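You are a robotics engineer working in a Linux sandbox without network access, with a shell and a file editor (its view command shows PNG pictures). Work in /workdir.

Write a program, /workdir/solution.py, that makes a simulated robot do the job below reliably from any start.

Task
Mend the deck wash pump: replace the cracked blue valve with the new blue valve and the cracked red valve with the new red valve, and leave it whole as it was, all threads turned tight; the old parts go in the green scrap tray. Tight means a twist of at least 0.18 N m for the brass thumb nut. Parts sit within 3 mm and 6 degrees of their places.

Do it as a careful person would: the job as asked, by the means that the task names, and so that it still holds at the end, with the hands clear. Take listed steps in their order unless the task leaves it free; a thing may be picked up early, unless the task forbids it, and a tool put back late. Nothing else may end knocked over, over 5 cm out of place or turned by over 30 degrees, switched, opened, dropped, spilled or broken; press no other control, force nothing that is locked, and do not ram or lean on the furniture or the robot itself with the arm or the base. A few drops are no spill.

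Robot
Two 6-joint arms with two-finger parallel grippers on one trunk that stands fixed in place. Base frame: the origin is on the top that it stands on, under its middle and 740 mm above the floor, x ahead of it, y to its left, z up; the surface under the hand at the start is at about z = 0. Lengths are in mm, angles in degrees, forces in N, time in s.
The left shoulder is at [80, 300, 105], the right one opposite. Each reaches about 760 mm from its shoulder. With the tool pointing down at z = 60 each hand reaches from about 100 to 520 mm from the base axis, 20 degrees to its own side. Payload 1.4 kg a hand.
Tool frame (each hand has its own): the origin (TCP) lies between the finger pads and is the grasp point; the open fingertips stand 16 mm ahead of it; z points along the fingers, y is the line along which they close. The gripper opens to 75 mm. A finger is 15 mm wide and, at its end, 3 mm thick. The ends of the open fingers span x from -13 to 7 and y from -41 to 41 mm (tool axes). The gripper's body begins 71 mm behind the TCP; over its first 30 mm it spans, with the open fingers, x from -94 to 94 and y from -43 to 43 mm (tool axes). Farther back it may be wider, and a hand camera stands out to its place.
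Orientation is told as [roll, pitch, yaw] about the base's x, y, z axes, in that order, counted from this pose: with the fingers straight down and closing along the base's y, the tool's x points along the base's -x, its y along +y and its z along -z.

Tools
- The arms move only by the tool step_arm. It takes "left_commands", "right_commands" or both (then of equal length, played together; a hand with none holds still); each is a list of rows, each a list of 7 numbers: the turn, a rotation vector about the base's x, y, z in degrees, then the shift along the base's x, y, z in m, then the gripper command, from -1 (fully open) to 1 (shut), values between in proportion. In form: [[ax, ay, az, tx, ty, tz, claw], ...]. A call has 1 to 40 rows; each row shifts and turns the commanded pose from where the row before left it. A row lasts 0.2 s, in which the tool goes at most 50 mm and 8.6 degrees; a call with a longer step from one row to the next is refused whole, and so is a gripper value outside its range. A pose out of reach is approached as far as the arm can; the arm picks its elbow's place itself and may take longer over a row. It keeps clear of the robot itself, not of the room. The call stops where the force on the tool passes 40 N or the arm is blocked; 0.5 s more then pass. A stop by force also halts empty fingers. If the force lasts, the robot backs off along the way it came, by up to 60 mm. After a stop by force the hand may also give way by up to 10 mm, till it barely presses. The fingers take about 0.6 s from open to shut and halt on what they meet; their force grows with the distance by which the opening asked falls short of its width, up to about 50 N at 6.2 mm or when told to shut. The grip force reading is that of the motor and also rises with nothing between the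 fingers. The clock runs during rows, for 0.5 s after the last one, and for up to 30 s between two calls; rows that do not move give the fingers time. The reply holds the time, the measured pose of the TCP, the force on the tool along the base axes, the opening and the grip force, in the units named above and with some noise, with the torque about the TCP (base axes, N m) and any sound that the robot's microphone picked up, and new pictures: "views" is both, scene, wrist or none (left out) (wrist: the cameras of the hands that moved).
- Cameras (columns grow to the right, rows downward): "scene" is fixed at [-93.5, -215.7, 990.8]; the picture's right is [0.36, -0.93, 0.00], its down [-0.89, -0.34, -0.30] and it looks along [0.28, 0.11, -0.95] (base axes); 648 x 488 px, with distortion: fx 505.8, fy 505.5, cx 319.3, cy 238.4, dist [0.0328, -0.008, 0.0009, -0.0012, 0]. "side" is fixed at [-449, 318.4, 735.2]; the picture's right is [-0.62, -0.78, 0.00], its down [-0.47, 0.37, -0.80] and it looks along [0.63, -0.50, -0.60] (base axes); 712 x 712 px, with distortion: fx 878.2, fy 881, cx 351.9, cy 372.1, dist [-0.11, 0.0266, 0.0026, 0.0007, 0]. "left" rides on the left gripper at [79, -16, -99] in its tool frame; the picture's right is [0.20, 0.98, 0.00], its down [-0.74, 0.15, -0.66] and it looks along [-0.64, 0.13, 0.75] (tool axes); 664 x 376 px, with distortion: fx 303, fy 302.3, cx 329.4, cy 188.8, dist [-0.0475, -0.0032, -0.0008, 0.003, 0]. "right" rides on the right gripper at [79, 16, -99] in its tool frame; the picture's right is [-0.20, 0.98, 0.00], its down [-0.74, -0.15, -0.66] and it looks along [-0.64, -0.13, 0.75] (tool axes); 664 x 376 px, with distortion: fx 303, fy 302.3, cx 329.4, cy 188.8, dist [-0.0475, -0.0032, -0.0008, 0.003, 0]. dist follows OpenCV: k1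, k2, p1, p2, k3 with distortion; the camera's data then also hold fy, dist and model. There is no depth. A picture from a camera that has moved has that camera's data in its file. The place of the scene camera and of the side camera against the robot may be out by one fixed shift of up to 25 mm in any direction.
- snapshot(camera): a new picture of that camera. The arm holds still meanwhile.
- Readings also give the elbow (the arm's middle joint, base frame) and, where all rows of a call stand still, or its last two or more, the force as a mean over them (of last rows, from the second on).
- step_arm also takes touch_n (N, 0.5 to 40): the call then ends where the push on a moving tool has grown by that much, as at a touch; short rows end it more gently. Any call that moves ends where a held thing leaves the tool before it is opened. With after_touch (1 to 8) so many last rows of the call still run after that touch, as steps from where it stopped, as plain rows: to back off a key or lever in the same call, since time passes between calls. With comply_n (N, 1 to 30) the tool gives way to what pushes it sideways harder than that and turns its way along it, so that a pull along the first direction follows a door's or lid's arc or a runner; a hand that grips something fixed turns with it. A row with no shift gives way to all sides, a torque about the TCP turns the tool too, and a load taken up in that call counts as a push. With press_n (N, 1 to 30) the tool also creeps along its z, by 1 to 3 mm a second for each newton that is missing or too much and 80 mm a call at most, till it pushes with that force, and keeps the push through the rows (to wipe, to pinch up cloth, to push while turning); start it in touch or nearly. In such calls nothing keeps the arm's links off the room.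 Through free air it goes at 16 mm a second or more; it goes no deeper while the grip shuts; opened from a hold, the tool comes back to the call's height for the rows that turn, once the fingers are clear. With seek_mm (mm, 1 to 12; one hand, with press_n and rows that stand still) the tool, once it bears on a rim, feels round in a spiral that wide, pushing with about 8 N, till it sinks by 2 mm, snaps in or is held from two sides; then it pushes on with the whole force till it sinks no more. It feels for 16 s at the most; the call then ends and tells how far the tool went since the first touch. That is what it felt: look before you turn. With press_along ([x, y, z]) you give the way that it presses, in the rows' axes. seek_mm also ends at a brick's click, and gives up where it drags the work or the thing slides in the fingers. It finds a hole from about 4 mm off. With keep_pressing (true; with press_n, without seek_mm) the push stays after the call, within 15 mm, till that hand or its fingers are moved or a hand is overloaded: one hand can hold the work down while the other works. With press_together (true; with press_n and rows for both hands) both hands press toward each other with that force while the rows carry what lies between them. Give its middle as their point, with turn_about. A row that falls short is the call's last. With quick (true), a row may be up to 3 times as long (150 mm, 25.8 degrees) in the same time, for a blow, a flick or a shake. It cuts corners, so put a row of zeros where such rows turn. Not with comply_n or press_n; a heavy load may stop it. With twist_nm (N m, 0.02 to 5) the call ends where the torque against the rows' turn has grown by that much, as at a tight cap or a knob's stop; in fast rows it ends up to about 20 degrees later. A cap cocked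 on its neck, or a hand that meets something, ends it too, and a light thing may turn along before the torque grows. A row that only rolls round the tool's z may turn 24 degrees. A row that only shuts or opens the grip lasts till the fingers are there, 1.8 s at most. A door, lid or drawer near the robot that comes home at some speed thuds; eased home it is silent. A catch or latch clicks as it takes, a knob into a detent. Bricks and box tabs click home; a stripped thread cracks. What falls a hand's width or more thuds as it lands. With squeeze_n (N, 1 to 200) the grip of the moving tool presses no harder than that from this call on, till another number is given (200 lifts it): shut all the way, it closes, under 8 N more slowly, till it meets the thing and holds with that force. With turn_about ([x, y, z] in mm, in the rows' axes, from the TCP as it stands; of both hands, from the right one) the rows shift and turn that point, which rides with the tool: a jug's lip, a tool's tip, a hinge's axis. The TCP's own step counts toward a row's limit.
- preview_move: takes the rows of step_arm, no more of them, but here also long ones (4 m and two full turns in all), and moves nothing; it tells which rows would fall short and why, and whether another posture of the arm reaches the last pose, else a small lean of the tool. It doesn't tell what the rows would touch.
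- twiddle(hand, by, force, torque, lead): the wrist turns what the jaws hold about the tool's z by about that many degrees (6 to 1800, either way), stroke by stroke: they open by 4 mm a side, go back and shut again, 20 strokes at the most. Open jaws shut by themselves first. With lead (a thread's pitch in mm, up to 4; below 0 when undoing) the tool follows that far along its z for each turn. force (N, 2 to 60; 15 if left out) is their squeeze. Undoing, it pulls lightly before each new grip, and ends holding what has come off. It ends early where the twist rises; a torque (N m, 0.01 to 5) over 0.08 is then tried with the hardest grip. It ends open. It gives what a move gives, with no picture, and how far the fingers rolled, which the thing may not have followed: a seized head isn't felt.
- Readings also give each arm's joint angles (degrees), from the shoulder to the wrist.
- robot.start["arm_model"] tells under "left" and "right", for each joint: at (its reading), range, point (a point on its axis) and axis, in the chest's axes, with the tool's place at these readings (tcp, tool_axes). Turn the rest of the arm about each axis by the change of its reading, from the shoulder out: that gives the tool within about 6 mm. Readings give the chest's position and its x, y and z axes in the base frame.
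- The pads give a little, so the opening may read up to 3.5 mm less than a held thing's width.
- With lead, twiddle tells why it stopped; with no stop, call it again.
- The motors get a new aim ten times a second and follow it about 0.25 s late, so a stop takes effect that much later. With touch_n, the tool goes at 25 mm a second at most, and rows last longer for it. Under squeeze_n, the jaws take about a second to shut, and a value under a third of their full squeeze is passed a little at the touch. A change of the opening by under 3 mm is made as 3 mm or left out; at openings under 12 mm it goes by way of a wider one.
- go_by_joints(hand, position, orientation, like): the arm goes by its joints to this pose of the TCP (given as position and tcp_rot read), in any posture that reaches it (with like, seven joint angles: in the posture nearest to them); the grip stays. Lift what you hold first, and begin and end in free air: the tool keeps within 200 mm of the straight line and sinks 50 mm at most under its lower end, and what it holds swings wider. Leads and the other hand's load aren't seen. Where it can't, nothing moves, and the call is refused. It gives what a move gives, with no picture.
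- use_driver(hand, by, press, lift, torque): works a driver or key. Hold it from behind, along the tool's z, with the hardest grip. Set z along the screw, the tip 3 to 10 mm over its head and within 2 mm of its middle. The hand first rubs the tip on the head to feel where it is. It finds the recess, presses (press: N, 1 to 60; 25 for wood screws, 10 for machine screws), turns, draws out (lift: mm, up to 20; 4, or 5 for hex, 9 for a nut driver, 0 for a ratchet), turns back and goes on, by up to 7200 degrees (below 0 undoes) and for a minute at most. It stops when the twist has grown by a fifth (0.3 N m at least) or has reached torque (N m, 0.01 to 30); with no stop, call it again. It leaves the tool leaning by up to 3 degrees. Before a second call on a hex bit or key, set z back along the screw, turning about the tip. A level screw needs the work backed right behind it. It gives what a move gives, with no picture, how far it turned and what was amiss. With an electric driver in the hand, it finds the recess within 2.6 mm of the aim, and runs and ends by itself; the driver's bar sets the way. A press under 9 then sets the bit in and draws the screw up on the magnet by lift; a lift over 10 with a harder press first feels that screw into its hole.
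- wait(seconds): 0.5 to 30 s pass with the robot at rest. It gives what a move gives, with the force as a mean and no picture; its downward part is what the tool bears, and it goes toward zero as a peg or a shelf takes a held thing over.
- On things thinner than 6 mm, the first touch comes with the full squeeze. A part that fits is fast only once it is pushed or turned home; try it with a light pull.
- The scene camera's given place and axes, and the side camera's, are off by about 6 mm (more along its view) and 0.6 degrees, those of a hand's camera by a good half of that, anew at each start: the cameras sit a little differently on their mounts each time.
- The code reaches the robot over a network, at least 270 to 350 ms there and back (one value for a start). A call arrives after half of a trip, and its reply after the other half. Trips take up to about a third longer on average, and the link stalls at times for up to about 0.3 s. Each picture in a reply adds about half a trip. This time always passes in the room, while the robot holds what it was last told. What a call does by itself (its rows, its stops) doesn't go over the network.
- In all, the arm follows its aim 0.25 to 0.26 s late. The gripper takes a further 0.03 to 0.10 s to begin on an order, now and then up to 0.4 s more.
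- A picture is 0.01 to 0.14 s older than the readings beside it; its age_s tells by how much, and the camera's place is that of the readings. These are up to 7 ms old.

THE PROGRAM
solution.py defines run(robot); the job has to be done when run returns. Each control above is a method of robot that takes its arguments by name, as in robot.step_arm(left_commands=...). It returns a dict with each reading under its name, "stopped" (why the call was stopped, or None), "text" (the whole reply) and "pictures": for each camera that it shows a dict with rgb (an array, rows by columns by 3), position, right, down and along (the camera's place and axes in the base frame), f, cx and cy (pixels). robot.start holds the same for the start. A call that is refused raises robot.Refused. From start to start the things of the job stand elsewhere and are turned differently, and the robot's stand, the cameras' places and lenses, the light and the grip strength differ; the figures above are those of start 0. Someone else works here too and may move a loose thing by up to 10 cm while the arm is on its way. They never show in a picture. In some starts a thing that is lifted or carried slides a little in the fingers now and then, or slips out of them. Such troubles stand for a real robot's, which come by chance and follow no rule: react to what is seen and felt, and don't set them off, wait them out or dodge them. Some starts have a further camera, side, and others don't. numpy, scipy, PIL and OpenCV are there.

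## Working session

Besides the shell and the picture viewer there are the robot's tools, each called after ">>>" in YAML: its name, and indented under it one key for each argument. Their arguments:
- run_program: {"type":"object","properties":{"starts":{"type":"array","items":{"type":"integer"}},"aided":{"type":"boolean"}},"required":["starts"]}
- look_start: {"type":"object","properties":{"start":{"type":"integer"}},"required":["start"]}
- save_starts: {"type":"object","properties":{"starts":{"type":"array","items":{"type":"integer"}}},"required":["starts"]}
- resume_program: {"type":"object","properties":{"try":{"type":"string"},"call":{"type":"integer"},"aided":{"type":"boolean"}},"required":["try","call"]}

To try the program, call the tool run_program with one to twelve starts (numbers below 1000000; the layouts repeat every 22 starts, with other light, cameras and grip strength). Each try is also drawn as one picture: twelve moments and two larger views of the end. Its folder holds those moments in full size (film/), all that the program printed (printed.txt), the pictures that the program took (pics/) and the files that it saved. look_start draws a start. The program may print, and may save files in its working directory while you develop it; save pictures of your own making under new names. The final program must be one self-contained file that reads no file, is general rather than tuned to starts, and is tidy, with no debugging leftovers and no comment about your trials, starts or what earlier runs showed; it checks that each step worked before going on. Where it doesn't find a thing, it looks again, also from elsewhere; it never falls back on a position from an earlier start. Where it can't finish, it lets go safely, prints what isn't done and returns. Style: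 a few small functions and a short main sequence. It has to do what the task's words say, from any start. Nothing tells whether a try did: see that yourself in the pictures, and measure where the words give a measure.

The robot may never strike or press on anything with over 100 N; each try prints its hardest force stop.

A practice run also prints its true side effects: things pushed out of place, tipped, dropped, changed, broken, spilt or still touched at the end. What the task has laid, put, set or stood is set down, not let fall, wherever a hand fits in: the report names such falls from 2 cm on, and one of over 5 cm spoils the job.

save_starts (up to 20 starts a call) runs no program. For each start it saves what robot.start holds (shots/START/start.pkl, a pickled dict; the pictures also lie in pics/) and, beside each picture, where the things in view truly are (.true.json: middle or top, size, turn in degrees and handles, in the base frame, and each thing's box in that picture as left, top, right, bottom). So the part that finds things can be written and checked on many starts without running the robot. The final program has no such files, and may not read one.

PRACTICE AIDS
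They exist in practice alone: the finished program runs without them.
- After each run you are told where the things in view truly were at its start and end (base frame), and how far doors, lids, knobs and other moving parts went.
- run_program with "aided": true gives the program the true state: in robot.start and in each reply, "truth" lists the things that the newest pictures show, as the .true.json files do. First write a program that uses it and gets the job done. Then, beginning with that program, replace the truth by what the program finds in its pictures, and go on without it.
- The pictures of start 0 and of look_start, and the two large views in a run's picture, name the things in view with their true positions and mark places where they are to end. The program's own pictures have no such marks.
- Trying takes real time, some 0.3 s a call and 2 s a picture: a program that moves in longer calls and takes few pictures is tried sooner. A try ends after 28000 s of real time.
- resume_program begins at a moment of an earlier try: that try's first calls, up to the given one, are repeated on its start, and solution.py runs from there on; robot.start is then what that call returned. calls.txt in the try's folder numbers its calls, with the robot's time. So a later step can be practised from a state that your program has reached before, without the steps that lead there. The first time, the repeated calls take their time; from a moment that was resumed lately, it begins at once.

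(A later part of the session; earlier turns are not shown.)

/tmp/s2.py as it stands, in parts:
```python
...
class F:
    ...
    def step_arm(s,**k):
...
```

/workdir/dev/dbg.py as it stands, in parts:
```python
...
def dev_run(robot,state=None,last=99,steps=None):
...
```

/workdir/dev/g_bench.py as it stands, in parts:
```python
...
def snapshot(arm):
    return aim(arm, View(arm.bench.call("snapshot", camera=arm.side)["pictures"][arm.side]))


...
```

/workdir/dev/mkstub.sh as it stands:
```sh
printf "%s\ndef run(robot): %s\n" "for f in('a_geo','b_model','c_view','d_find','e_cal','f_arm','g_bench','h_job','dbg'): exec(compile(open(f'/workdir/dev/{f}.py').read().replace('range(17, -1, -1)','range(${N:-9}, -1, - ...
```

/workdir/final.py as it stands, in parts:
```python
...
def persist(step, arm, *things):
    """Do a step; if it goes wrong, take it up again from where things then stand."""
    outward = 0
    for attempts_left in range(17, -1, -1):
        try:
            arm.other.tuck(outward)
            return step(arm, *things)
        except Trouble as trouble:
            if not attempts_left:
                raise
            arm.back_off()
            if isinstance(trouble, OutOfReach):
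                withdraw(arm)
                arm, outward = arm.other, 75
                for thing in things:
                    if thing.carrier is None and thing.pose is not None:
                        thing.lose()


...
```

View /tmp/m180.png

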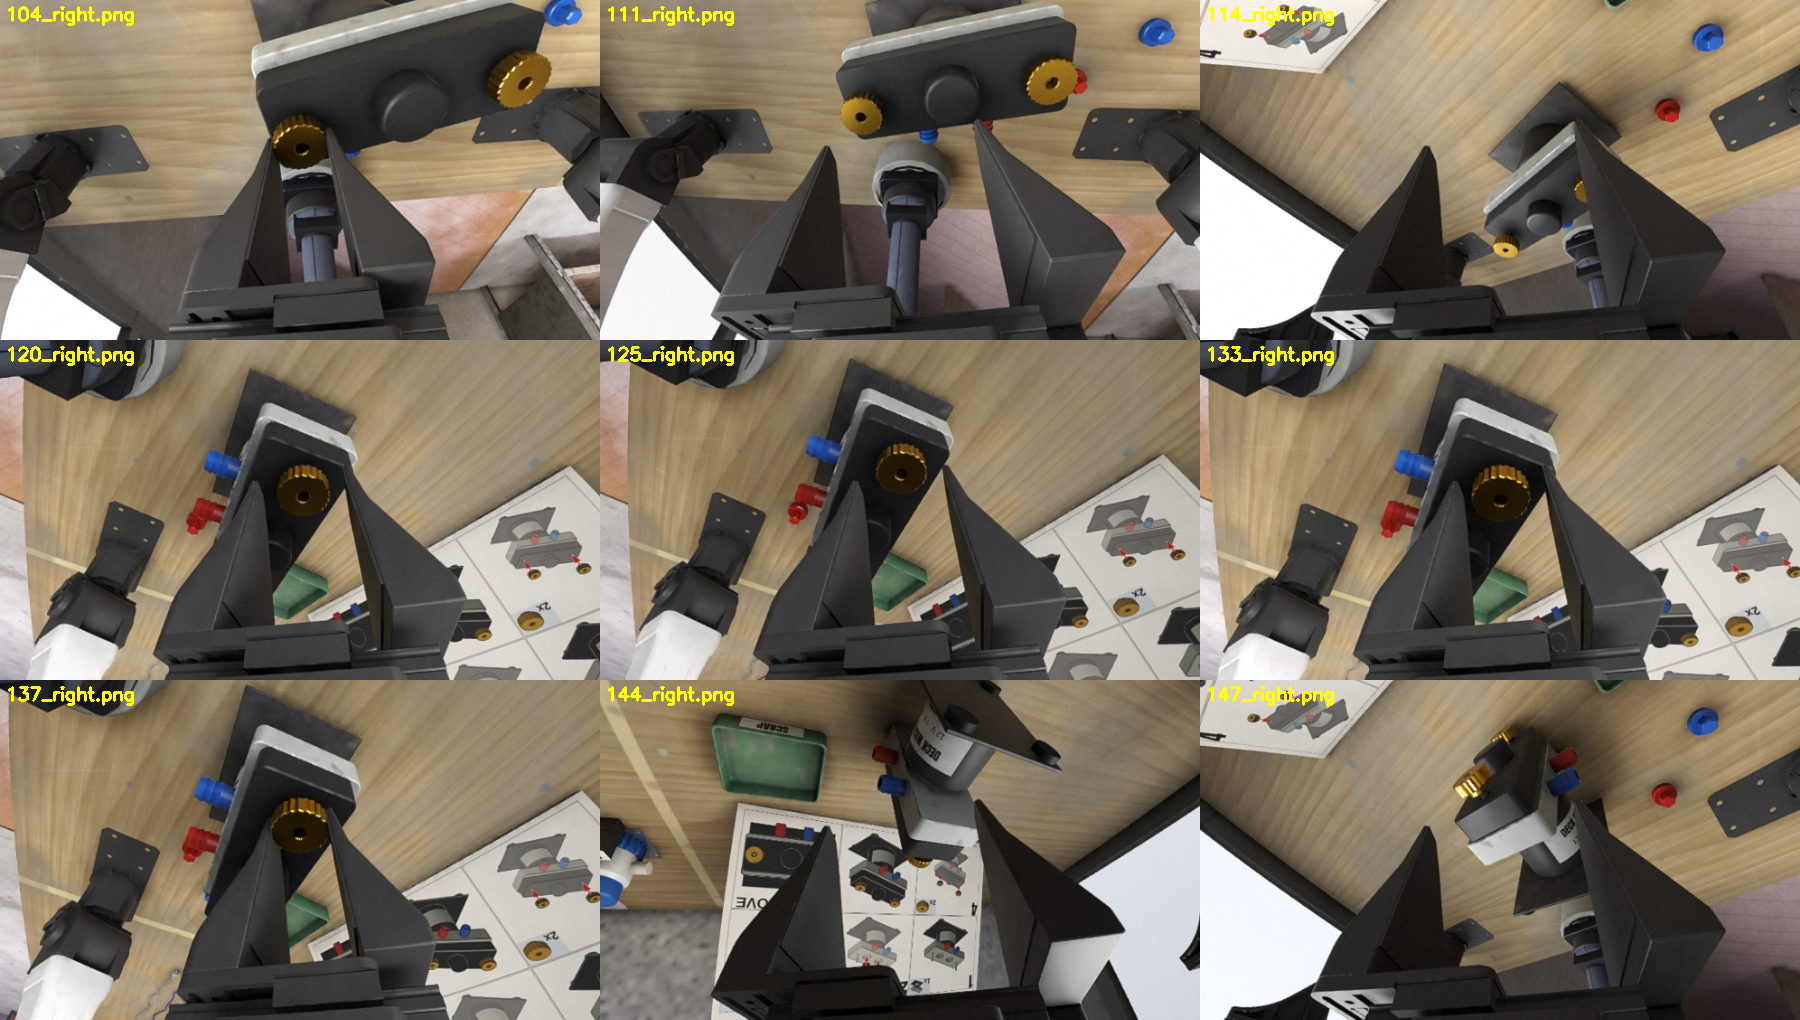

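```bash
cd /workdir; cat dev/dbg.py; grep -n "def comes_off" -A12 dev/h_job.py; grep -n "def unscrew" -A24 dev/h_job.py; sed -n 470,592p final.py; ls -d runs/03[5-8]* | tr '\n' ' '
```

```text
import sys; sys.path.insert(0,'/workdir/dev')
import lib,pickle,os,time,traceback
np.set_printoptions(precision=2,suppress=True,linewidth=200)
LOG=open('out.txt','w',buffering=1); NCALL=[0]; NPIC=[0]; T0=time.time(); TRUTH=[None]
def log(*a): print(*a,file=LOG)
class Rec:
    def __init__(s,robot): s.r=robot; s.start=robot.start; s.Refused=robot.Refused; s.f=open('log.pkl','wb'); s.put('start',{},robot.start)
    def put(s,n,k,r): pickle.dump((n,k,r),s.f); s.f.flush()
    def __getattr__(s,n):
        def f(**k):
            r=getattr(s.r,n)(**k); s.put(n,k,r); NCALL[0]+=1
            if r.get('truth') and n=='snapshot': TRUTH[0]=r['truth']
            h=k.get('hand') or ('left' if 'left_commands' in k else 'right'); o={a:b for a,b in k.items() if 'commands' not in a and a!='hand'}
            if n=='preview_move':
                if 'short' in r['text']: log(f"  #{NCALL[0]} preview {len(k[h+'_commands'])}",r['text'][22:150])
            elif n!='snapshot' and h+'_position' in r: log(f"  #{NCALL[0]} {n[:4]} {h[0]} {len(k.get(h+'_commands',[]))} {o or ''} t{r['time_s']} p{r[h+'_position']} F{r[h+'_ft_force']} Mz {r[h+'_wrist_torque'][2]} w{r[h+'_grip_width']}",lib.extra(r).replace('the force on the tool changed by as much as was asked; the commanded pose now lies on the row\'s line, as far along as the tool got','TOUCH')[:330])
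            return r
        return f
def DEBUG(view,text,*items,thing=None,pose=None,marks=None):
    if thing is not None and TRUTH[0]:
        c=apply(pose,(0,0,thing.height/2)); t=[t for t in TRUTH[0] if thing.name in t['name'] and 'centre' in t]
        if t: t=min(t,key=lambda t:norm(t['centre']-c)); text+=f" true {t['centre']} y{t['yaw']:.0f} t{t['tilt']} err {(c-t['centre']).round(1)}"
    NPIC[0]+=1; log(f'[d{NPIC[0]:03d} #{NCALL[0]}]',text); os.makedirs('dbg',exist_ok=True); s=2
    im=cv2.resize((255*(view.rgb/255.)**.75).astype(np.uint8),None,fx=s,fy=s,interpolation=cv2.INTER_CUBIC)
    dot=lambda u,v,c,r=10: cv2.circle(im,(int(round(((u+.5)*s-.5)*16)),int(round(((v+.5)*s-.5)*16))),r,c,-1,cv2.LINE_AA,4)
    for k,(sh,po) in enumerate(items[:1]):
        for u,v in view.contour(sh,po,items[1:])[1]: dot(u,v,(0,255,0))
    if marks:
        for (u,v),ok in zip(view.project(marks[0]),marks[1]): dot(u,v,(0,200,0) if ok else (255,0,0),30)
    cv2.imwrite(f'dbg/d{NPIC[0]:03d}.jpg',im[...,::-1],[cv2.IMWRITE_JPEG_QUALITY,85])
def keep(b,k):
    C={id(None):None,id(b.pump):'pump',id(b.tray):'tray',id(b.left):'left',id(b.right):'right'}
    pickle.dump(dict(step=k,reply={a:v for a,v in b.reply.items() if a!='pictures'},call=NCALL[0],time=b.reply['time_s'],cal=(b.calibration.values,b.calibration.covariance),model=b.reply['arm_model'],arms=[(a.opening,a.goal) for a in b.arms],bare=b.bare,
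        things=[(C[id(t.carrier)],t.local,t.last,t.grip and tuple(t.grip)) for t in b.things]),open(f'state{k}.pkl','wb')); log('KEEP',k,'at call',NCALL[0],'t',b.reply['time_s'],'real',round(time.time()-T0),'cpu',round(time.process_time()))
def restore(path,robot):
    d=pickle.load(open(path,'rb')); robot.start={**d.get('reply',{}),**robot.start,'arm_model':d['model']}; b=Bench(robot); b.calibration.values,b.calibration.covariance=d['cal']; b.bare=d['bare']
    for a,(o,g) in zip(b.arms,d['arms']): a.opening,a.goal,a.eye=o,g,np.array([79,16 if a.side=='right' else -16,-99,1.])
    b.reply={**d.get('reply',{}),**b.reply}
    for t,(c,l,la,g) in zip(b.things,d['things']): t.carrier,t.local,t.last,t.grip,t.taken=c and getattr(b,c),l,la,g and Grip(*g),l
    return b,d['step']
def dev_run(robot,state=None,last=99,steps=None):
    robot=Rec(robot); b,first=restore(state,robot) if state else (Bench(robot),0)
    try:
        for arm in b.arms*(not state): arm.draw_back()
        for k,s in list(enumerate((steps or plan)(b)))[first:last]:
            keep(b,k); log('STEP',k,s[0].__name__,s[-1].name if len(s)>2 else ''); persist(*s)
        keep(b,k+1); print('done')
    except Exception: log(traceback.format_exc()); print('FAILED step',k,traceback.format_exc()[-150:])
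    if last==99:
        for arm in b.arms: withdraw(arm)
def take(arm,thing): fetch(arm,thing,arm.bench.pump.pose@thing.home)
def dropper(height,lean,side=0):
    def drop(arm,thing):
        if arm.load is not thing: take(arm,thing)
        spot=free_spots(arm,thing)[0]
        for yaw in (0,30,-30,60):
            if arm.travel(arm.solve([pointing_down(spot+height*UP,arm.bearing(spot)+yaw)@turn(y=-lean)@turn(x=side)])[0]): break
        else: raise Trouble('no drop pose')
        thing.lose(); arm.grip(60); log('DROPPED',thing.name); arm.send(arm.still(5))
    return drop
def drop_test(b):
    n,v=b.nuts[1],b.new[0]; r=b.right
    return plan(b)[:3]+[(dropper(130,35),r,n),(dropper(90,45,15),r,n),(dropper(150,20),r,n),(take,r,n),(park,r,n),(dropper(130,30),r,v),(dropper(90,45,15),r,v),(dropper(150,20),r,v),(take,r,v),(park,r,v)]
SLIP={}; _send=Arm.send
def send(arm,rows,**o):
    t=arm.load
    if t is not None and t.name in SLIP and not o:
        way=np.cumsum([norm(r[3:6])*1000 for r in rows]); k=np.searchsorted(way,SLIP[t.name])
        if k<len(rows):
            del SLIP[t.name]; t.lose(); c=1-2*(t.grip.width+5)/OPEN; log('DROPPED',t.name,arm.pose[:3,3])
            _send(arm,rows[:k]+[r[:6]+[c] for r in rows[k:k+3]]+[[0.]*6+[c]]*3); arm.goal=arm.told; _send(arm,arm.still(2)); t.last[:3,3]=apply(arm.pose,t.taken[:3,3]); log('DROP at',arm.pose[:3,3])
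            raise Trouble(f'the {t.name} has left the fingers')
        SLIP[t.name]-=way[-1]
    return _send(arm,rows,**o)
Arm.send=send
def slipping(step,d):
    armed=[d]
    def f(arm,thing):
        if armed: SLIP[thing.name]=armed.pop()
        step(arm,thing); SLIP.clear()
    f.__name__=f'{step.__name__} slip {d:.0f}'
    return f
def head_test(b):
    rng=np.random.default_rng(int(abs(b.robot.start['left_position'][0])*10)); l=b.left
    return plan(b)[:4]+[(slipping(s,rng.uniform(30,450)),l,b.head) for s in (park,mount)*3]
NEAR={}; _send2=Arm.send; GONE=set()
def send_near(arm,rows,**o):
    t=arm.load
    if t is not None and t.name in NEAR and not o:
        P=arm.pose[:3,3]+np.cumsum([r[3:6] for r in rows],0)*1000; L=apply(inv(arm.bench.pump.pose),P)*(1,1,0)
        hit=np.flatnonzero((segment_distance(L,np.array([-58.,0,0]),np.array([58.,0,0]))<NEAR[t.name])&(P[:,2]>130))
        if len(hit):
            del NEAR[t.name]; SLIP[t.name]=sum(norm(r[3:6])*1000 for r in rows[:max(hit[0]-2,0)])+1e-6
    return _send2(arm,rows,**o)
Arm.send=send_near
def near_drop(radius):
    armed=[radius]
    def f(arm,thing):
        b=arm.bench
        if id(thing) in GONE: return
        locate(arm,thing)
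        if thing.carrier is b.pump and thing.shape is NUT: park(arm,thing)
        if thing.at_home: park(arm,thing)
        fetch(arm,thing,b.pump.pose@thing.home)
        if armed:
            NEAR[thing.name]=armed.pop()
            if thing.shape is NUT: go_over_stud(arm,thing,thing.entry+18,SWEEP)
            else: bring(arm,[b.pump.pose@thing.home@turn(z=y) for y in YAWS],6.0*(YAWS%60>0))
            NEAR.clear(); SLIP.clear()
    f.__name__=f'drop near {radius:.0f}'
    return f
def put_away(arm,thing):
    if id(thing) not in GONE: park(arm,thing)
def near_test(b):
    rng=np.random.default_rng(int(abs(b.robot.start['left_position'][0])*10)); p=plan(b); l,r=b.left,b.right
    def drops(arm,t,n): return [(near_drop(rng.uniform(8,65)),arm,t) for _ in range(n)]+[(put_away,arm,t)]
    return p[:3]+drops(r,b.nuts[1],5)+p[3:4]+drops(l,b.nuts[0],3)+p[4:6]+drops(r,b.new[0],3)+drops(r,b.new[1],2)
def soft_run(robot,steps):
    robot=Rec(robot); b=Bench(robot)
    for arm in b.arms: arm.draw_back()
    for k,s in enumerate(steps(b)):
        keep(b,k); log('STEP',k,s[0].__name__,s[-1].name if len(s)>2 else '')
        try: persist(*s)
        except Exception:
            log(traceback.format_exc()); print('FAILED step',k,traceback.format_exc()[-80:]); GONE.add(id(s[-1]))
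            if 'drop' not in s[0].__name__ and s[0] is not put_away: break
            s[1].back_off()
    for arm in b.arms: withdraw(arm)
def retrieve(robot,run,S,which,dropped=None):
    def steps(b):
        out=[]
        for side,t in which(b):
            if t.pose is not None: t.lose()
            if dropped is not None: t.last=shift(*dropped)
            out.append((park,getattr(b,side),t))
        if dropped is not None:
            for a in b.arms: a.goal=a.told; a.opening=42
        return [None]*S+out
    dev_run(robot,state=f'/workdir/runs/{run}/state{S}.pkl',steps=steps)
338:def comes_off(arm, nut, height, roll):
339-    """Whether the gripped nut follows a light pull."""
340-    for pull, limit in ((3.5, -3.5), (6.5, -5)):
341-        arm.move(over_stud(arm, nut, height + pull, roll), step=1.8)
342-        if arm.reading("ft_force")[2] < limit:
343-            return False
344-    return True
345-
346-
347-def go_over_stud(arm, nut, height, roll):
348-    if not any(arm.travel(arm.solve([over_stud(arm, nut, height, share * roll)])[0]) for share in (1, 0.9, 0.7)):
349-        raise OutOfReach(f"the {arm.side} hand finds no way to the stud")
350-
362:def unscrew(arm, nut):
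363-    """Turn the nut off its stud and hold it above."""
364-    height = (nut.local - nut.home)[2, 3]
365-    reach_nut(arm, nut, height + 0.5)
366-    arm.bench.pump.doubt(2)
367-    arm.opening = 0
368-    for _ in range(16):
369-        rows = stroke(arm, nut, (height + 0.5, height + 0.5 + LEAD), (-SWEEP, SWEEP))
370-        arm.send(arm.still() + rows + arm.still(), squeeze_n=NUT_GRIP.squeeze)
371-        if abs(arm.reading("grip_width") - NUT_GRIP.width) > 4:
372-            raise Trouble(f"the fingers missed the {nut.lose()}")
373-        height = min(height + LEAD, 7)
374-        nut.local = nut.home @ shift(z=height)
375-        if height > 5 and comes_off(arm, nut, height + 0.5, SWEEP):
376-            nut.put(nut.pose @ shift(z=6), arm)
377-            nut.taken = nut.local
378-            arm.rise(16)
379-            return
380-        wind_back(arm, nut, height + 0.5, -SWEEP)
381-    raise Trouble("the nut does not come off")
382-
383-
384-def start_thread(arm, nut):
385-    """Set the held nut on its stud and turn it until a light pull no longer lifts it."""
386-    pump = arm.bench.pump

    def __init__(self, model, chest):
        self.used = [i for i, axis in enumerate(model["axis"]) if any(axis)]
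        self.at, self.range, axes, points = (np.array(model[key], float)[self.used] for key in ("at", "range", "axis", "point"))
        axes, self.points = axes / norm(axes, axis=1, keepdims=True), points + chest
        self.foot, self.sense = self.points[0] * (1, 1, 0), axes[0, 2]
        self.tool = pose_of(model["tcp"] + chest, Rotation.from_matrix(np.transpose(model["tool_axes"])).as_matrix())
        self.screws = np.zeros((6, 4, 4))
        self.screws[:, :3, :3], self.screws[:, :3, 3] = np.cross(np.eye(3), axes[:, None]), np.cross(self.points, axes)

    def links(self, angles):
        """How each link has moved from where the model tells it."""
        turns = np.radians(angles - self.at)[..., None, None]
        moves = np.eye(4) + np.sin(turns) * self.screws + (1 - np.cos(turns)) * (self.screws @ self.screws)
        return list(itertools.accumulate(np.moveaxis(moves, -3, 0), np.matmul))

    def forward(self, angles):
        return self.links(angles)[-1] @ self.tool

    def bent(self, angles, errors):
        """The tool's true pose at these readings, given six joint offsets, three joints' sag and a shift."""
        reach = (norm(self.forward(angles)[..., :2, 3] - self.foot[:2], axis=-1) - 280) / 100
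        lean = (180 - angles[..., 1:4].sum(-1)) / 20
        true = angles + errors[:6]
        true[..., 1:4] += np.stack([reach, reach, lean], -1) * errors[6:9]
        return shift(*errors[9:12] + (self.tool - self.forward(self.at + errors[:6]))[:3, 3]) @ self.forward(true)

    def correction(self, angles, errors):
        return self.bent(angles, errors) @ inv(self.forward(angles))

    def solve(self, poses, errors):
        """The readings at which the tool truly has these poses, elbow up; far out of range where there are none."""
        poses = np.asarray(poses)
        bearing = heading((poses @ (-44, 0, -166, 1))[:, :3].T - self.foot[:, None])
        angles = np.tile([0.0, 0, 115, 65, 90, 0], (len(poses), 1))
        angles[:, 0], angles[:, 5] = self.sense * bearing, self.sense * wrap(bearing - heading(-poses[:, :, 0].T))
        nudges, back = np.vstack([np.zeros(6), np.eye(6) * 0.01]), inv(poses)[:, None]
        busy = np.arange(len(poses))
        for _ in range(14):
            misses = to_twist(back[busy] @ self.bent(angles[busy, None] + nudges, errors))
            slope = (misses[:, 1:] - misses[:, :1]) / 0.01
            step = np.linalg.solve(slope @ slope.transpose(0, 2, 1) + 1e-6 * np.eye(6), slope @ misses[:, 0, :, None])[..., 0]
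            angles[busy] -= step * 30 / np.maximum(np.abs(step).max(1, keepdims=True), 30)
            busy = busy[norm(misses[:, 0], axis=1) > 0.3]
            if not len(busy):
                break
        angles[busy] = 180
        return angles

    def slack(self, angles):
        """By how many degrees the joints stay inside their ranges."""
        return np.minimum(angles - self.range[:, 0], self.range[:, 1] - angles).min(-1)


class Calibration:
    """A Kalman filter for both arms' joint errors and camera mounts and for the pump's place."""

    MEAN = np.array([0.4, 0.2, 0.1, 0, 0, 0, 0.12, 0.08, 0, 0, 0, -3.5] + [0] * 6)
    SIGMA = np.array([0.7, 0.5, 0.5, 2.5, 2, 3, 0.1, 0.1, 0.1, 2.5, 2.5, 1.5, 0.25, 0.25, 0.25, 3, 3, 3])
    DRIFT = spread(*([0.03] * 6 + [0] * 12) * 2, 0.05, 0.1, 0.1)
    PLAY = spread(0.1, 0.1, 0.12, 0.35, 0.35, 0.3)

    def __init__(self, joints):
        self.joints = joints
        self.values = np.r_[self.MEAN, self.MEAN, 0, 0, 0]
        self.covariance = spread(*self.SIGMA, *self.SIGMA, 0, 0, 0)

    def move_pump(self, pose, doubt):
        """Let the pump stand about here, give or take so many millimetres more."""
        self.values[-3:] = heading(pose[:, 0]), *pose[:2, 3]
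        self.covariance[-3:, -3:] += spread(doubt / 3, doubt, doubt)

    def errors(self, side, values=None):
        return (self.values if values is None else values)[18 * (side == "left"):][:18]

    def pump(self, values=None):
        yaw, x, y = (self.values if values is None else values)[-3:]
        return shift(x, y) @ turn(z=yaw)

    def camera(self, side, angles, told, values=None):
        errors = self.errors(side, values)
        return self.joints[side].correction(angles, errors) @ told @ from_twist(errors[12:])

    def slopes(self, function):
        """A function of the values and its derivatives by them."""
        here = function(self.values)
        return here, np.array([function(self.values + d) - here for d in np.eye(len(self.values)) * 1e-3]).T / 1e-3

    def expect(self, predict, tool):
        """The covariance of the pump's predicted pose in a camera, and the part of it that is the joints' play."""
        back = inv(predict(self.values))
        _, slope = self.slopes(lambda values: to_twist(back @ predict(values)))
        offset = inv(tool) @ self.pump()
        lever = np.array([to_twist(inv(offset) @ from_twist(d) @ offset) for d in np.eye(6) * 1e-3]).T / 1e-3
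        play = lever @ self.PLAY @ lever.T
        return slope @ self.covariance @ slope.T + play, play

    def add(self, predict, seen, noise):
        """Take in a pose seen in a camera, given how the values predict it."""
        before, prior = self.values, self.covariance + self.DRIFT
        for _ in range(3):
            miss, slope = self.slopes(lambda values: to_twist(inv(seen) @ predict(values)))
            miss = miss + slope @ (before - self.values)
            total = slope @ prior @ slope.T + noise
            gain = prior @ slope.T @ inv(total + noise * max(miss @ inv(total) @ miss / 15 - 1, 0))
            self.values = before - gain @ miss
        self.covariance = prior - gain @ slope @ prior
        self.covariance = (self.covariance + self.covariance.T) / 2


# ---------------------------------------------------------------- moving

class Trouble(Exception):
    """A step of the job that went wrong."""


class OutOfReach(Trouble):
    """A step that the other arm may be better placed for."""


def pointing_down(position, yaw):
    """The tool upright at this place, with its camera looking toward the yaw."""
    return shift(*position) @ turn(z=yaw) @ TOOL_DOWN
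runs/035_start121 runs/036_start132 runs/036_start133 runs/036_start134 runs/036_start135 runs/036_start136 runs/036_start137 runs/036_start138 runs/036_start139 runs/036_start140 runs/036_start141 runs/036_start142 runs/036_start143 runs/037_start142 runs/038_start144 runs/038_start145 runs/038_start146 runs/038_start147 runs/038_start148 runs/038_start149 runs/038_start150 runs/038_start151 runs/038_start152 runs/038_start153 runs/038_start154 runs/038_start155 
```

```bash
cd /workdir; mkdir -p dev/old10; cp dev/[a-h]_*.py dev/old10/; cat > solution.py <<'E'
for f in('a_geo','b_model','c_view','d_find','e_cal','f_arm','g_bench','h_job','dbg'): exec(compile(open(f'/workdir/dev/{f}.py').read().replace('range(17, -1, -1)','range(0, -1, -1)'),f,'exec'))
def run(robot): dev_run(robot,last=3)
E
grep -A60 "STEP 2" runs/038_start144/out.txt | cut -c1-170 | sed -n 14,50p
```

```text
  #59 step r 13 {'squeeze_n': 25, 'quick': True} t110.4 p[156.4, -86.0, 146.1] F[-0.9, 0.3, 8.8] Mz -0.01 w26.2 
  #60 step r 15 {'quick': True} t114.5 p[158.7, -84.2, 149.4] F[1.6, 0.2, 1.0] Mz 0.04 w36.4 
  #61 step r 13 {'squeeze_n': 25, 'quick': True} t118.7 p[155.8, -86.0, 147.4] F[-1.1, 0.0, 9.0] Mz -0.05 w27.2 
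  #62 step r 15 {'quick': True} t122.8 p[158.1, -85.6, 148.9] F[0.5, 1.0, -0.1] Mz -0.02 w36.0 
  #63 step r 13 {'squeeze_n': 25, 'quick': True} t126.9 p[155.9, -86.0, 147.7] F[-0.9, 1.7, 3.8] Mz -0.04 w26.2 
  #64 step r 15 {'quick': True} t131.1 p[158.9, -85.4, 150.9] F[0.2, 0.5, 0.9] Mz 0.02 w36.0 
  #65 step r 13 {'squeeze_n': 25, 'quick': True} t135.1 p[155.5, -86.5, 148.9] F[-1.3, -0.7, 11.0] Mz -0.06 w27.2 
  #66 step r 15 {'quick': True} t139.3 p[158.4, -84.9, 150.5] F[1.4, 0.9, 1.6] Mz 0.05 w36.0 
  #67 step r 13 {'squeeze_n': 25, 'quick': True} t143.6 p[155.7, -86.0, 149.1] F[0.1, 1.4, 7.3] Mz -0.05 w26.2 
  #68 step r 15 {'quick': True} t147.8 p[158.4, -85.0, 151.5] F[0.4, 1.2, 1.1] Mz -0.01 w36.4 
  #69 step r 13 {'squeeze_n': 25, 'quick': True} t151.9 p[156.3, -86.2, 150.2] F[-1.0, 0.7, 6.0] Mz -0.04 w27.2 
  #70 step r 15 {'quick': True} t156.1 p[157.9, -87.2, 152.7] F[1.0, 0.2, 0.3] Mz 0.02 w36.0 
  #71 step r 13 {'squeeze_n': 25, 'quick': True} t160.3 p[155.1, -86.3, 151.3] F[-1.3, 0.1, 7.2] Mz -0.04 w26.2 
  #72 step r 15 {'quick': True} t164.3 p[157.5, -85.3, 153.6] F[1.1, 0.1, 1.5] Mz -0.02 w36.0 
  #73 step r 13 {'squeeze_n': 25, 'quick': True} t168.3 p[156.9, -86.3, 151.6] F[-2.8, 1.5, 9.3] Mz -0.02 w26.9 
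  #74 step r 3  t169.7 p[156.3, -86.1, 152.0] F[0.2, 0.1, 0.5] Mz -0.01 w26.9 
  #75 step r 3  t171.4 p[156.1, -86.3, 152.5] F[-0.3, -0.9, -11.4] Mz 0.0 w26.9 
  #76 step r 15 {'quick': True} t175.6 p[159.7, -85.2, 152.8] F[0.6, 0.7, 0.7] Mz 0.01 w36.0 
  #77 step r 13 {'squeeze_n': 25, 'quick': True} t179.8 p[155.6, -86.2, 151.2] F[-1.3, 0.1, 5.5] Mz -0.02 w26.5 
  #78 step r 3  t181.9 p[155.4, -86.1, 152.0] F[1.9, 2.1, -5.5] Mz -0.06 w26.2 
  #79 step r 15 {'quick': True} t185.9 p[158.8, -85.7, 153.3] F[0.7, 0.7, 0.5] Mz 0.02 w36.4 
  #80 step r 13 {'squeeze_n': 25, 'quick': True} t189.9 p[155.8, -86.2, 152.0] F[-0.9, 1.0, 0.6] Mz -0.03 w26.9 
  #81 step r 3  t191.5 p[156.2, -85.9, 154.4] F[-0.6, -0.9, -1.2] Mz -0.05 w26.9 
  #82 step r 3  t193.0 p[156.3, -86.6, 157.8] F[0.9, 0.3, -0.8] Mz 0.03 w26.9 
  #83 step r 3  t194.5 p[156.2, -86.2, 174.9] F[-0.1, -0.7, -1.3] Mz -0.02 w26.9 
[d020 #84] thumb nut 0.43 28 col 0.88 t0 d [ 0.54 -0.81 -0.57] true [163.0, -95.0, 159.0] y84 t0 err [ 1.   2.6 -0.3]
[d021 #84] thumb nut 0.38 22 col 0.90 t0 d [-0.53 -0.07  1.83] true [163.0, -95.0, 159.0] y84 t0 err [-0.1  3.3 -1.9]
[d022 #84] thumb nut 0.18 11 col 0.65 t0 d [ 0.65 -0.93 -1.85] true [163.0, -95.0, 159.0] y84 t0 err [ 1.1  2.4 -9.6]
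  #86 step r 31  t205.2 p[298.9, -297.9, 130.5] F[-1.1, 0.2, -0.7] Mz 0.05 w26.9 
  #87 step r 8 {'touch_n': 10} t209.5 p[302.3, -298.3, 54.5] F[0.6, 0.0, 0.2] Mz 0.02 w26.9 
[d023 #88] thumb nut 0.49 32 col 0.92 t0 d [-0.02  0.95 -0.26] true [302.0, -299.0, 42.0] y-101 t2 err [-2.  -1.5 -3.9]
[d024 #88] thumb nut 0.43 27 col 0.95 t0 d [0.74 0.71 2.39] true [302.0, -299.0, 42.0] y-101 t2 err [-1.2 -1.8 -5.2]
[d025 #88] thumb nut 0.17 10 col 0.63 t0 d [-0.22  0.83 -1.31] true [302.0, -299.0, 42.0] y-101 t2 err [ -2.2  -1.6 -13. ]
  #89 step r 17 {'touch_n': 6} t214.7 p[304.2, -297.8, 19.6] F[-0.7, -1.2, 1.4] Mz 0.02 w26.9 stopped in row 17 (right hand): TOUCH
set down thumb nut [ 1.03 -0.02 -4.45] tilt 0.0
  #90 step r 1  t216.0 p[304.2, -297.8, 19.6] F[1.0, -0.6, 0.6] Mz 0.0 w42.2 
  #91 step r 4  t217.7 p[305.4, -298.2, 41.2] F[0.1, -0.8, -1.5] Mz 0.04 w42.2 
```

>>> run_program:
  starts: [180]
  aided: true

```text
start 180: the program ran to its end; ended at 216 s after 95 calls; force stops 0; side effects: none; picture: runs/046_start180/film.png
truly, at the start (base frame, mm): deck wash pump middle [168.0, -39.0, 65.0], turned -84.0 degrees; new blue valve middle [176.0, -230.0, 13.0], turned -76.0 degrees; new red valve middle [127.0, -169.0, 13.0], turned -83.0 degrees; black pump head middle [170.0, -39.0, 120.0], turned -84.0 degrees; brass thumb nut middle [165.0, 19.0, 130.0], turned -84.0 degrees; brass thumb nut middle [176.0, -96.0, 130.0], turned -84.0 degrees; green scrap tray top [296.0, -231.0, 4.0], turned 86.0 degrees; green scrap tray middle [296.0, -231.0, 13.0], turned -94.0 degrees; brown plug middle [342.0, -523.0, 7.0], turned 0.0 degrees; purple plug middle [256.0, -523.0, 7.0], turned 0.0 degrees; orange plug middle [299.0, -547.0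, 7.0], turned 0.0 degrees; pump leaflet middle [501.0, -89.0, 133.0], turned -99.0 degrees; grey plug middle [213.0, -547.0, 7.0], turned 0.0 degrees
truly, at the end (base frame, mm): deck wash pump middle [167.0, -40.0, 65.0], turned -85.0 degrees; new blue valve middle [176.0, -230.0, 13.0], turned -76.0 degrees; new red valve middle [127.0, -169.0, 13.0], turned -83.0 degrees; black pump head middle [170.0, -39.0, 121.0], turned -84.0 degrees; brass thumb nut middle [165.0, 18.0, 130.0], turned -85.0 degrees; brass thumb nut middle [302.0, -111.0, 8.0], turned -42.0 degrees; green scrap tray top [296.0, -231.0, 4.0], turned 86.0 degrees; green scrap tray middle [296.0, -231.0, 13.0], turned -94.0 degrees; pump leaflet middle [501.0, -89.0, 133.0], turned -99.0 degrees; brown plug middle [342.0, -523.0, 7.0], turned 0.0 degrees; purple plug middle [256.0, -523.0, 7.0], turned 0.0 degrees
done
```

```bash
cd /workdir; cp dev/final_044.py solution.py; grep -A70 "STEP 2" runs/046_start180/out.txt | cut -c1-200
```

```text
STEP 2 park thumb nut
  #51 step r 11  t93.5 p[177.6, -103.1, 165.1] F[0.2, -0.1, 0.6] Mz -0.02 w42.2 
  #52 step r 2 {'touch_n': 10} t94.7 p[180.5, -102.2, 166.5] F[-0.6, -0.8, -0.7] Mz 0.04 w42.2 
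[d020 #53] pump right 0.58 153 [-0.24  0.28 -0.11 -0.68  1.27 -0.9 ]
  #54 step r 2 {'touch_n': 10} t96.9 p[176.4, -102.0, 156.9] F[0.8, 0.5, 0.2] Mz 0.01 w42.2 
  #55 step r 2 {'touch_n': 10} t98.2 p[177.7, -102.6, 156.9] F[-0.2, 0.1, -0.2] Mz 0.0 w42.2 
[d021 #56] pump right 0.58 163 [-0.12  0.24 -0.06  0.23  0.09 -0.36]
  #57 step r 3 {'touch_n': 10} t100.6 p[179.3, -102.0, 143.6] F[0.3, 0.5, 1.3] Mz 0.02 w42.2 
  #58 step r 2 {'touch_n': 10} t101.8 p[179.1, -102.3, 143.0] F[-0.1, 0.5, 0.0] Mz 0.0 w42.2 
  #59 step r 2 {'touch_n': 10} t103.1 p[178.0, -103.2, 143.1] F[0.3, 0.2, 1.3] Mz -0.03 w42.2 
  #60 step r 13 {'squeeze_n': 25, 'quick': True} t107.5 p[179.1, -108.5, 139.7] F[-1.9, 0.5, 7.5] Mz 0.02 w26.3 
  #61 step r 15 {'quick': True} t111.4 p[179.7, -102.5, 142.3] F[1.5, 1.1, 0.5] Mz 0.0 w36.3 
  #62 step r 13 {'squeeze_n': 25, 'quick': True} t115.5 p[178.3, -108.6, 140.1] F[-0.1, 0.7, 4.2] Mz -0.05 w27.0 
  #63 step r 15 {'quick': True} t119.5 p[178.4, -102.1, 142.7] F[0.9, 0.1, 0.9] Mz 0.02 w35.9 
  #64 step r 13 {'squeeze_n': 25, 'quick': True} t123.6 p[178.7, -108.0, 141.0] F[0.5, 1.2, 3.2] Mz -0.04 w26.3 
  #65 step r 15 {'quick': True} t127.7 p[177.6, -102.5, 144.0] F[1.0, 1.8, 0.1] Mz -0.03 w36.3 
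  #66 step r 13 {'squeeze_n': 25, 'quick': True} t131.6 p[179.5, -108.3, 142.0] F[0.7, 2.2, 1.6] Mz -0.02 w27.0 
  #67 step r 15 {'quick': True} t135.7 p[178.5, -102.6, 145.4] F[1.0, 1.5, 0.6] Mz -0.01 w36.3 
  #68 step r 13 {'squeeze_n': 25, 'quick': True} t139.7 p[178.7, -108.5, 142.7] F[-1.5, 0.5, 7.3] Mz -0.06 w26.3 
  #69 step r 15 {'quick': True} t143.8 p[179.1, -102.7, 145.3] F[1.2, 0.2, 1.1] Mz 0.0 w36.3 
  #70 step r 13 {'squeeze_n': 25, 'quick': True} t147.7 p[178.7, -108.5, 143.2] F[0.0, 1.0, 3.4] Mz -0.02 w27.0 
  #71 step r 15 {'quick': True} t151.7 p[178.1, -101.7, 145.9] F[1.4, 0.1, 0.6] Mz 0.03 w36.3 
  #72 step r 13 {'squeeze_n': 25, 'quick': True} t155.8 p[178.5, -108.2, 143.9] F[0.2, 1.9, 4.6] Mz -0.03 w26.3 
  #73 step r 15 {'quick': True} t159.7 p[178.1, -101.6, 147.6] F[1.0, 1.0, 0.4] Mz 0.01 w36.3 
  #74 step r 13 {'squeeze_n': 25, 'quick': True} t163.8 p[180.0, -108.5, 144.4] F[-1.8, -0.9, 2.8] Mz -0.06 w27.0 
  #75 step r 3  t165.3 p[179.6, -108.5, 145.0] F[0.0, 0.2, 0.5] Mz 0.02 w27.0 
  #76 step r 3  t166.7 p[177.9, -109.4, 145.7] F[0.4, -0.5, -6.6] Mz -0.02 w27.0 
  #77 step r 15 {'quick': True} t170.8 p[179.8, -102.3, 147.1] F[1.1, 1.0, 1.1] Mz 0.0 w36.3 
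  #78 step r 13 {'squeeze_n': 25, 'quick': True} t174.9 p[176.6, -109.2, 145.1] F[-1.1, 0.5, 3.7] Mz -0.01 w26.3 
  #79 step r 3  t176.4 p[176.9, -108.9, 145.7] F[-0.3, -2.2, -7.9] Mz -0.05 w26.3 
  #80 step r 15 {'quick': True} t180.5 p[178.9, -103.3, 148.9] F[0.9, 1.9, 0.4] Mz 0.03 w36.3 
  #81 step r 13 {'squeeze_n': 25, 'quick': True} t184.6 p[176.7, -109.1, 145.8] F[-1.2, 0.7, 7.5] Mz -0.03 w27.0 
  #82 step r 3  t186.1 p[176.5, -109.4, 146.3] F[-1.5, -0.7, -0.6] Mz -0.03 w27.0 
  #83 step r 3  t187.5 p[176.7, -109.5, 150.4] F[0.0, -1.1, -2.6] Mz -0.04 w27.0 
  #84 step r 3  t189.0 p[177.8, -108.4, 164.8] F[0.4, 0.6, -1.1] Mz 0.04 w27.0 
[d022 #85] thumb nut 0.54 34 col 0.89 t1 d [-0.01 -1.09 -1.23] true [177.0, -96.0, 155.0] y84 t1 err [1.4 2.3 0.6]
[d023 #85] thumb nut 0.53 32 col 0.92 t1 d [-0.67 -0.86  1.78] true [177.0, -96.0, 155.0] y84 t1 err [ 0.7  2.5 -0.4]
[d024 #85] thumb nut 0.22 14 col 0.62 t1 d [ 0.37 -1.1  -1.67] true [177.0, -96.0, 155.0] y84 t1 err [ 1.8  2.3 -7.8]
  #87 step r 25  t198.0 p[301.5, -117.3, 129.5] F[-1.2, -1.6, -0.9] Mz 0.0 w27.0 
  #88 step r 8 {'touch_n': 10} t202.2 p[299.7, -118.0, 51.8] F[0.3, 0.1, 0.5] Mz 0.02 w27.0 
  #89 step r 2 {'touch_n': 10} t203.4 p[302.5, -114.7, 52.6] F[-1.9, -1.1, -0.9] Mz 0.03 w27.0 
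[d025 #90] thumb nut 0.48 30 col 0.90 t0 d [-0.45  0.17 -1.26] true [303.0, -111.0, 40.0] y-42 t0 err [-1.2  1.5 -2.4]
[d026 #90] thumb nut 0.50 30 col 0.89 t0 d [-0.04  0.72  1.78] true [303.0, -111.0, 40.0] y-42 t0 err [-0.7  2.1 -3.4]
[d027 #90] thumb nut 0.23 14 col 0.61 t0 d [-0.92  0.09 -1.61] true [303.0, -111.0, 40.0] y-42 t0 err [ -1.6   1.4 -10.7]
  #91 step r 17 {'touch_n': 6} t208.6 p[301.4, -114.0, 20.3] F[-0.9, 0.1, 0.7] Mz -0.01 w27.0 stopped in row 17 (right hand): TOUCH
set down thumb nut [ 0.53  1.11 -2.39] tilt 0.0
  #92 step r 1  t209.8 p[301.4, -114.0, 20.4] F[1.2, 0.1, 1.2] Mz 0.01 w42.2 
  #93 step r 4  t211.5 p[300.8, -113.4, 42.9] F[0.3, -0.3, -1.1] Mz 0.03 w42.2 
[d028 #94] thumb nut 0.45 32 col 0.92 t0 d [-0.24  0.79 -2.63] true [302.0, -111.0, 8.0] y-42 t0 err [-1.7  2.9 -3. ]
  #95 step r 13  t215.8 p[300.8, -114.0, 123.4] F[0.8, -0.1, 0.6] Mz 0.02 w42.2 
KEEP 3 at call 95 t 215.8 real 348 cpu 23
```

```bash
cd /workdir; cat > solution.py <<'E'
def run(robot):
    def show(r): print(r['right_position'], r['right_ft_force'], r['right_grip_width'])
    show(robot.start)
    for dz in (3.5, 3, 3, 3, 4, 6):
        show(robot.step_arm(right_commands=[[0,0,0,0,0,dz/2000,1]]*2+[[0,0,0,0,0,0,1]]))
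    robot.snapshot(camera='right')
E
```

```text
(no output)
```

>>> resume_program:
  try: "045_start180"
  call: 75
  aided: true

```text
start 180: the program ran to its end; ended at 185 s after 7 calls; force stops 0; side effects: pump nut0 is still touched; picture: runs/047_start180/film.png
truly, at the start (base frame, mm): deck wash pump middle [168.0, -39.0, 65.0], turned -84.0 degrees; new blue valve middle [176.0, -230.0, 13.0], turned -76.0 degrees; new red valve middle [127.0, -169.0, 13.0], turned -83.0 degrees; black pump head middle [170.0, -39.0, 120.0], turned -84.0 degrees; brass thumb nut middle [165.0, 19.0, 130.0], turned -84.0 degrees; brass thumb nut middle [176.0, -96.0, 130.0], turned -84.0 degrees; green scrap tray top [296.0, -231.0, 4.0], turned 86.0 degrees; green scrap tray middle [296.0, -231.0, 13.0], turned -94.0 degrees; brown plug middle [342.0, -523.0, 7.0], turned 0.0 degrees; purple plug middle [256.0, -523.0, 7.0], turned 0.0 degrees; orange plug middle [299.0, -547.0, 7.0], turned 0.0 degrees; pump leaflet middle [501.0, -89.0, 133.0], turned -99.0 degrees; grey plug middle [213.0, -547.0, 7.0], turned 0.0 degrees
truly, at the end (base frame, mm): deck wash pump middle [165.0, -41.0, 68.0], turned -82.0 degrees; new blue valve middle [176.0, -230.0, 13.0], turned -76.0 degrees; new red valve middle [127.0, -169.0, 13.0], turned -83.0 degrees; black pump head middle [168.0, -44.0, 124.0], turned -81.0 degrees; brass thumb nut middle [160.0, 13.0, 142.0], turned -137.0 degrees; brass thumb nut middle [177.0, -102.0, 130.0], turned -82.0 degrees; green scrap tray top [296.0, -231.0, 4.0], turned 86.0 degrees; green scrap tray middle [296.0, -231.0, 13.0], turned -94.0 degrees; pump leaflet middle [501.0, -89.0, 133.0], turned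 -99.0 degrees
[168.2, 5.7, 147.2] [0.0, -0.3, 2.1] 26.3
[167.3, 5.9, 147.8] [1.0, -2.0, -2.6] 26.3
[166.7, 6.0, 148.6] [3.2, 3.7, -1.4] 26.3
[165.4, 4.7, 150.9] [0.8, -2.3, -15.0] 26.3
[164.6, 2.7, 153.5] [0.4, -2.3, -14.9] 26.3
[163.9, 0.7, 156.3] [-0.3, -1.5, -15.6] 26.3
[162.8, 0.1, 160.3] [-0.2, -2.4, -16.3] 26.3
```

```bash
cd /workdir; cp dev/final_044.py solution.py
```

```text
(no output)
```

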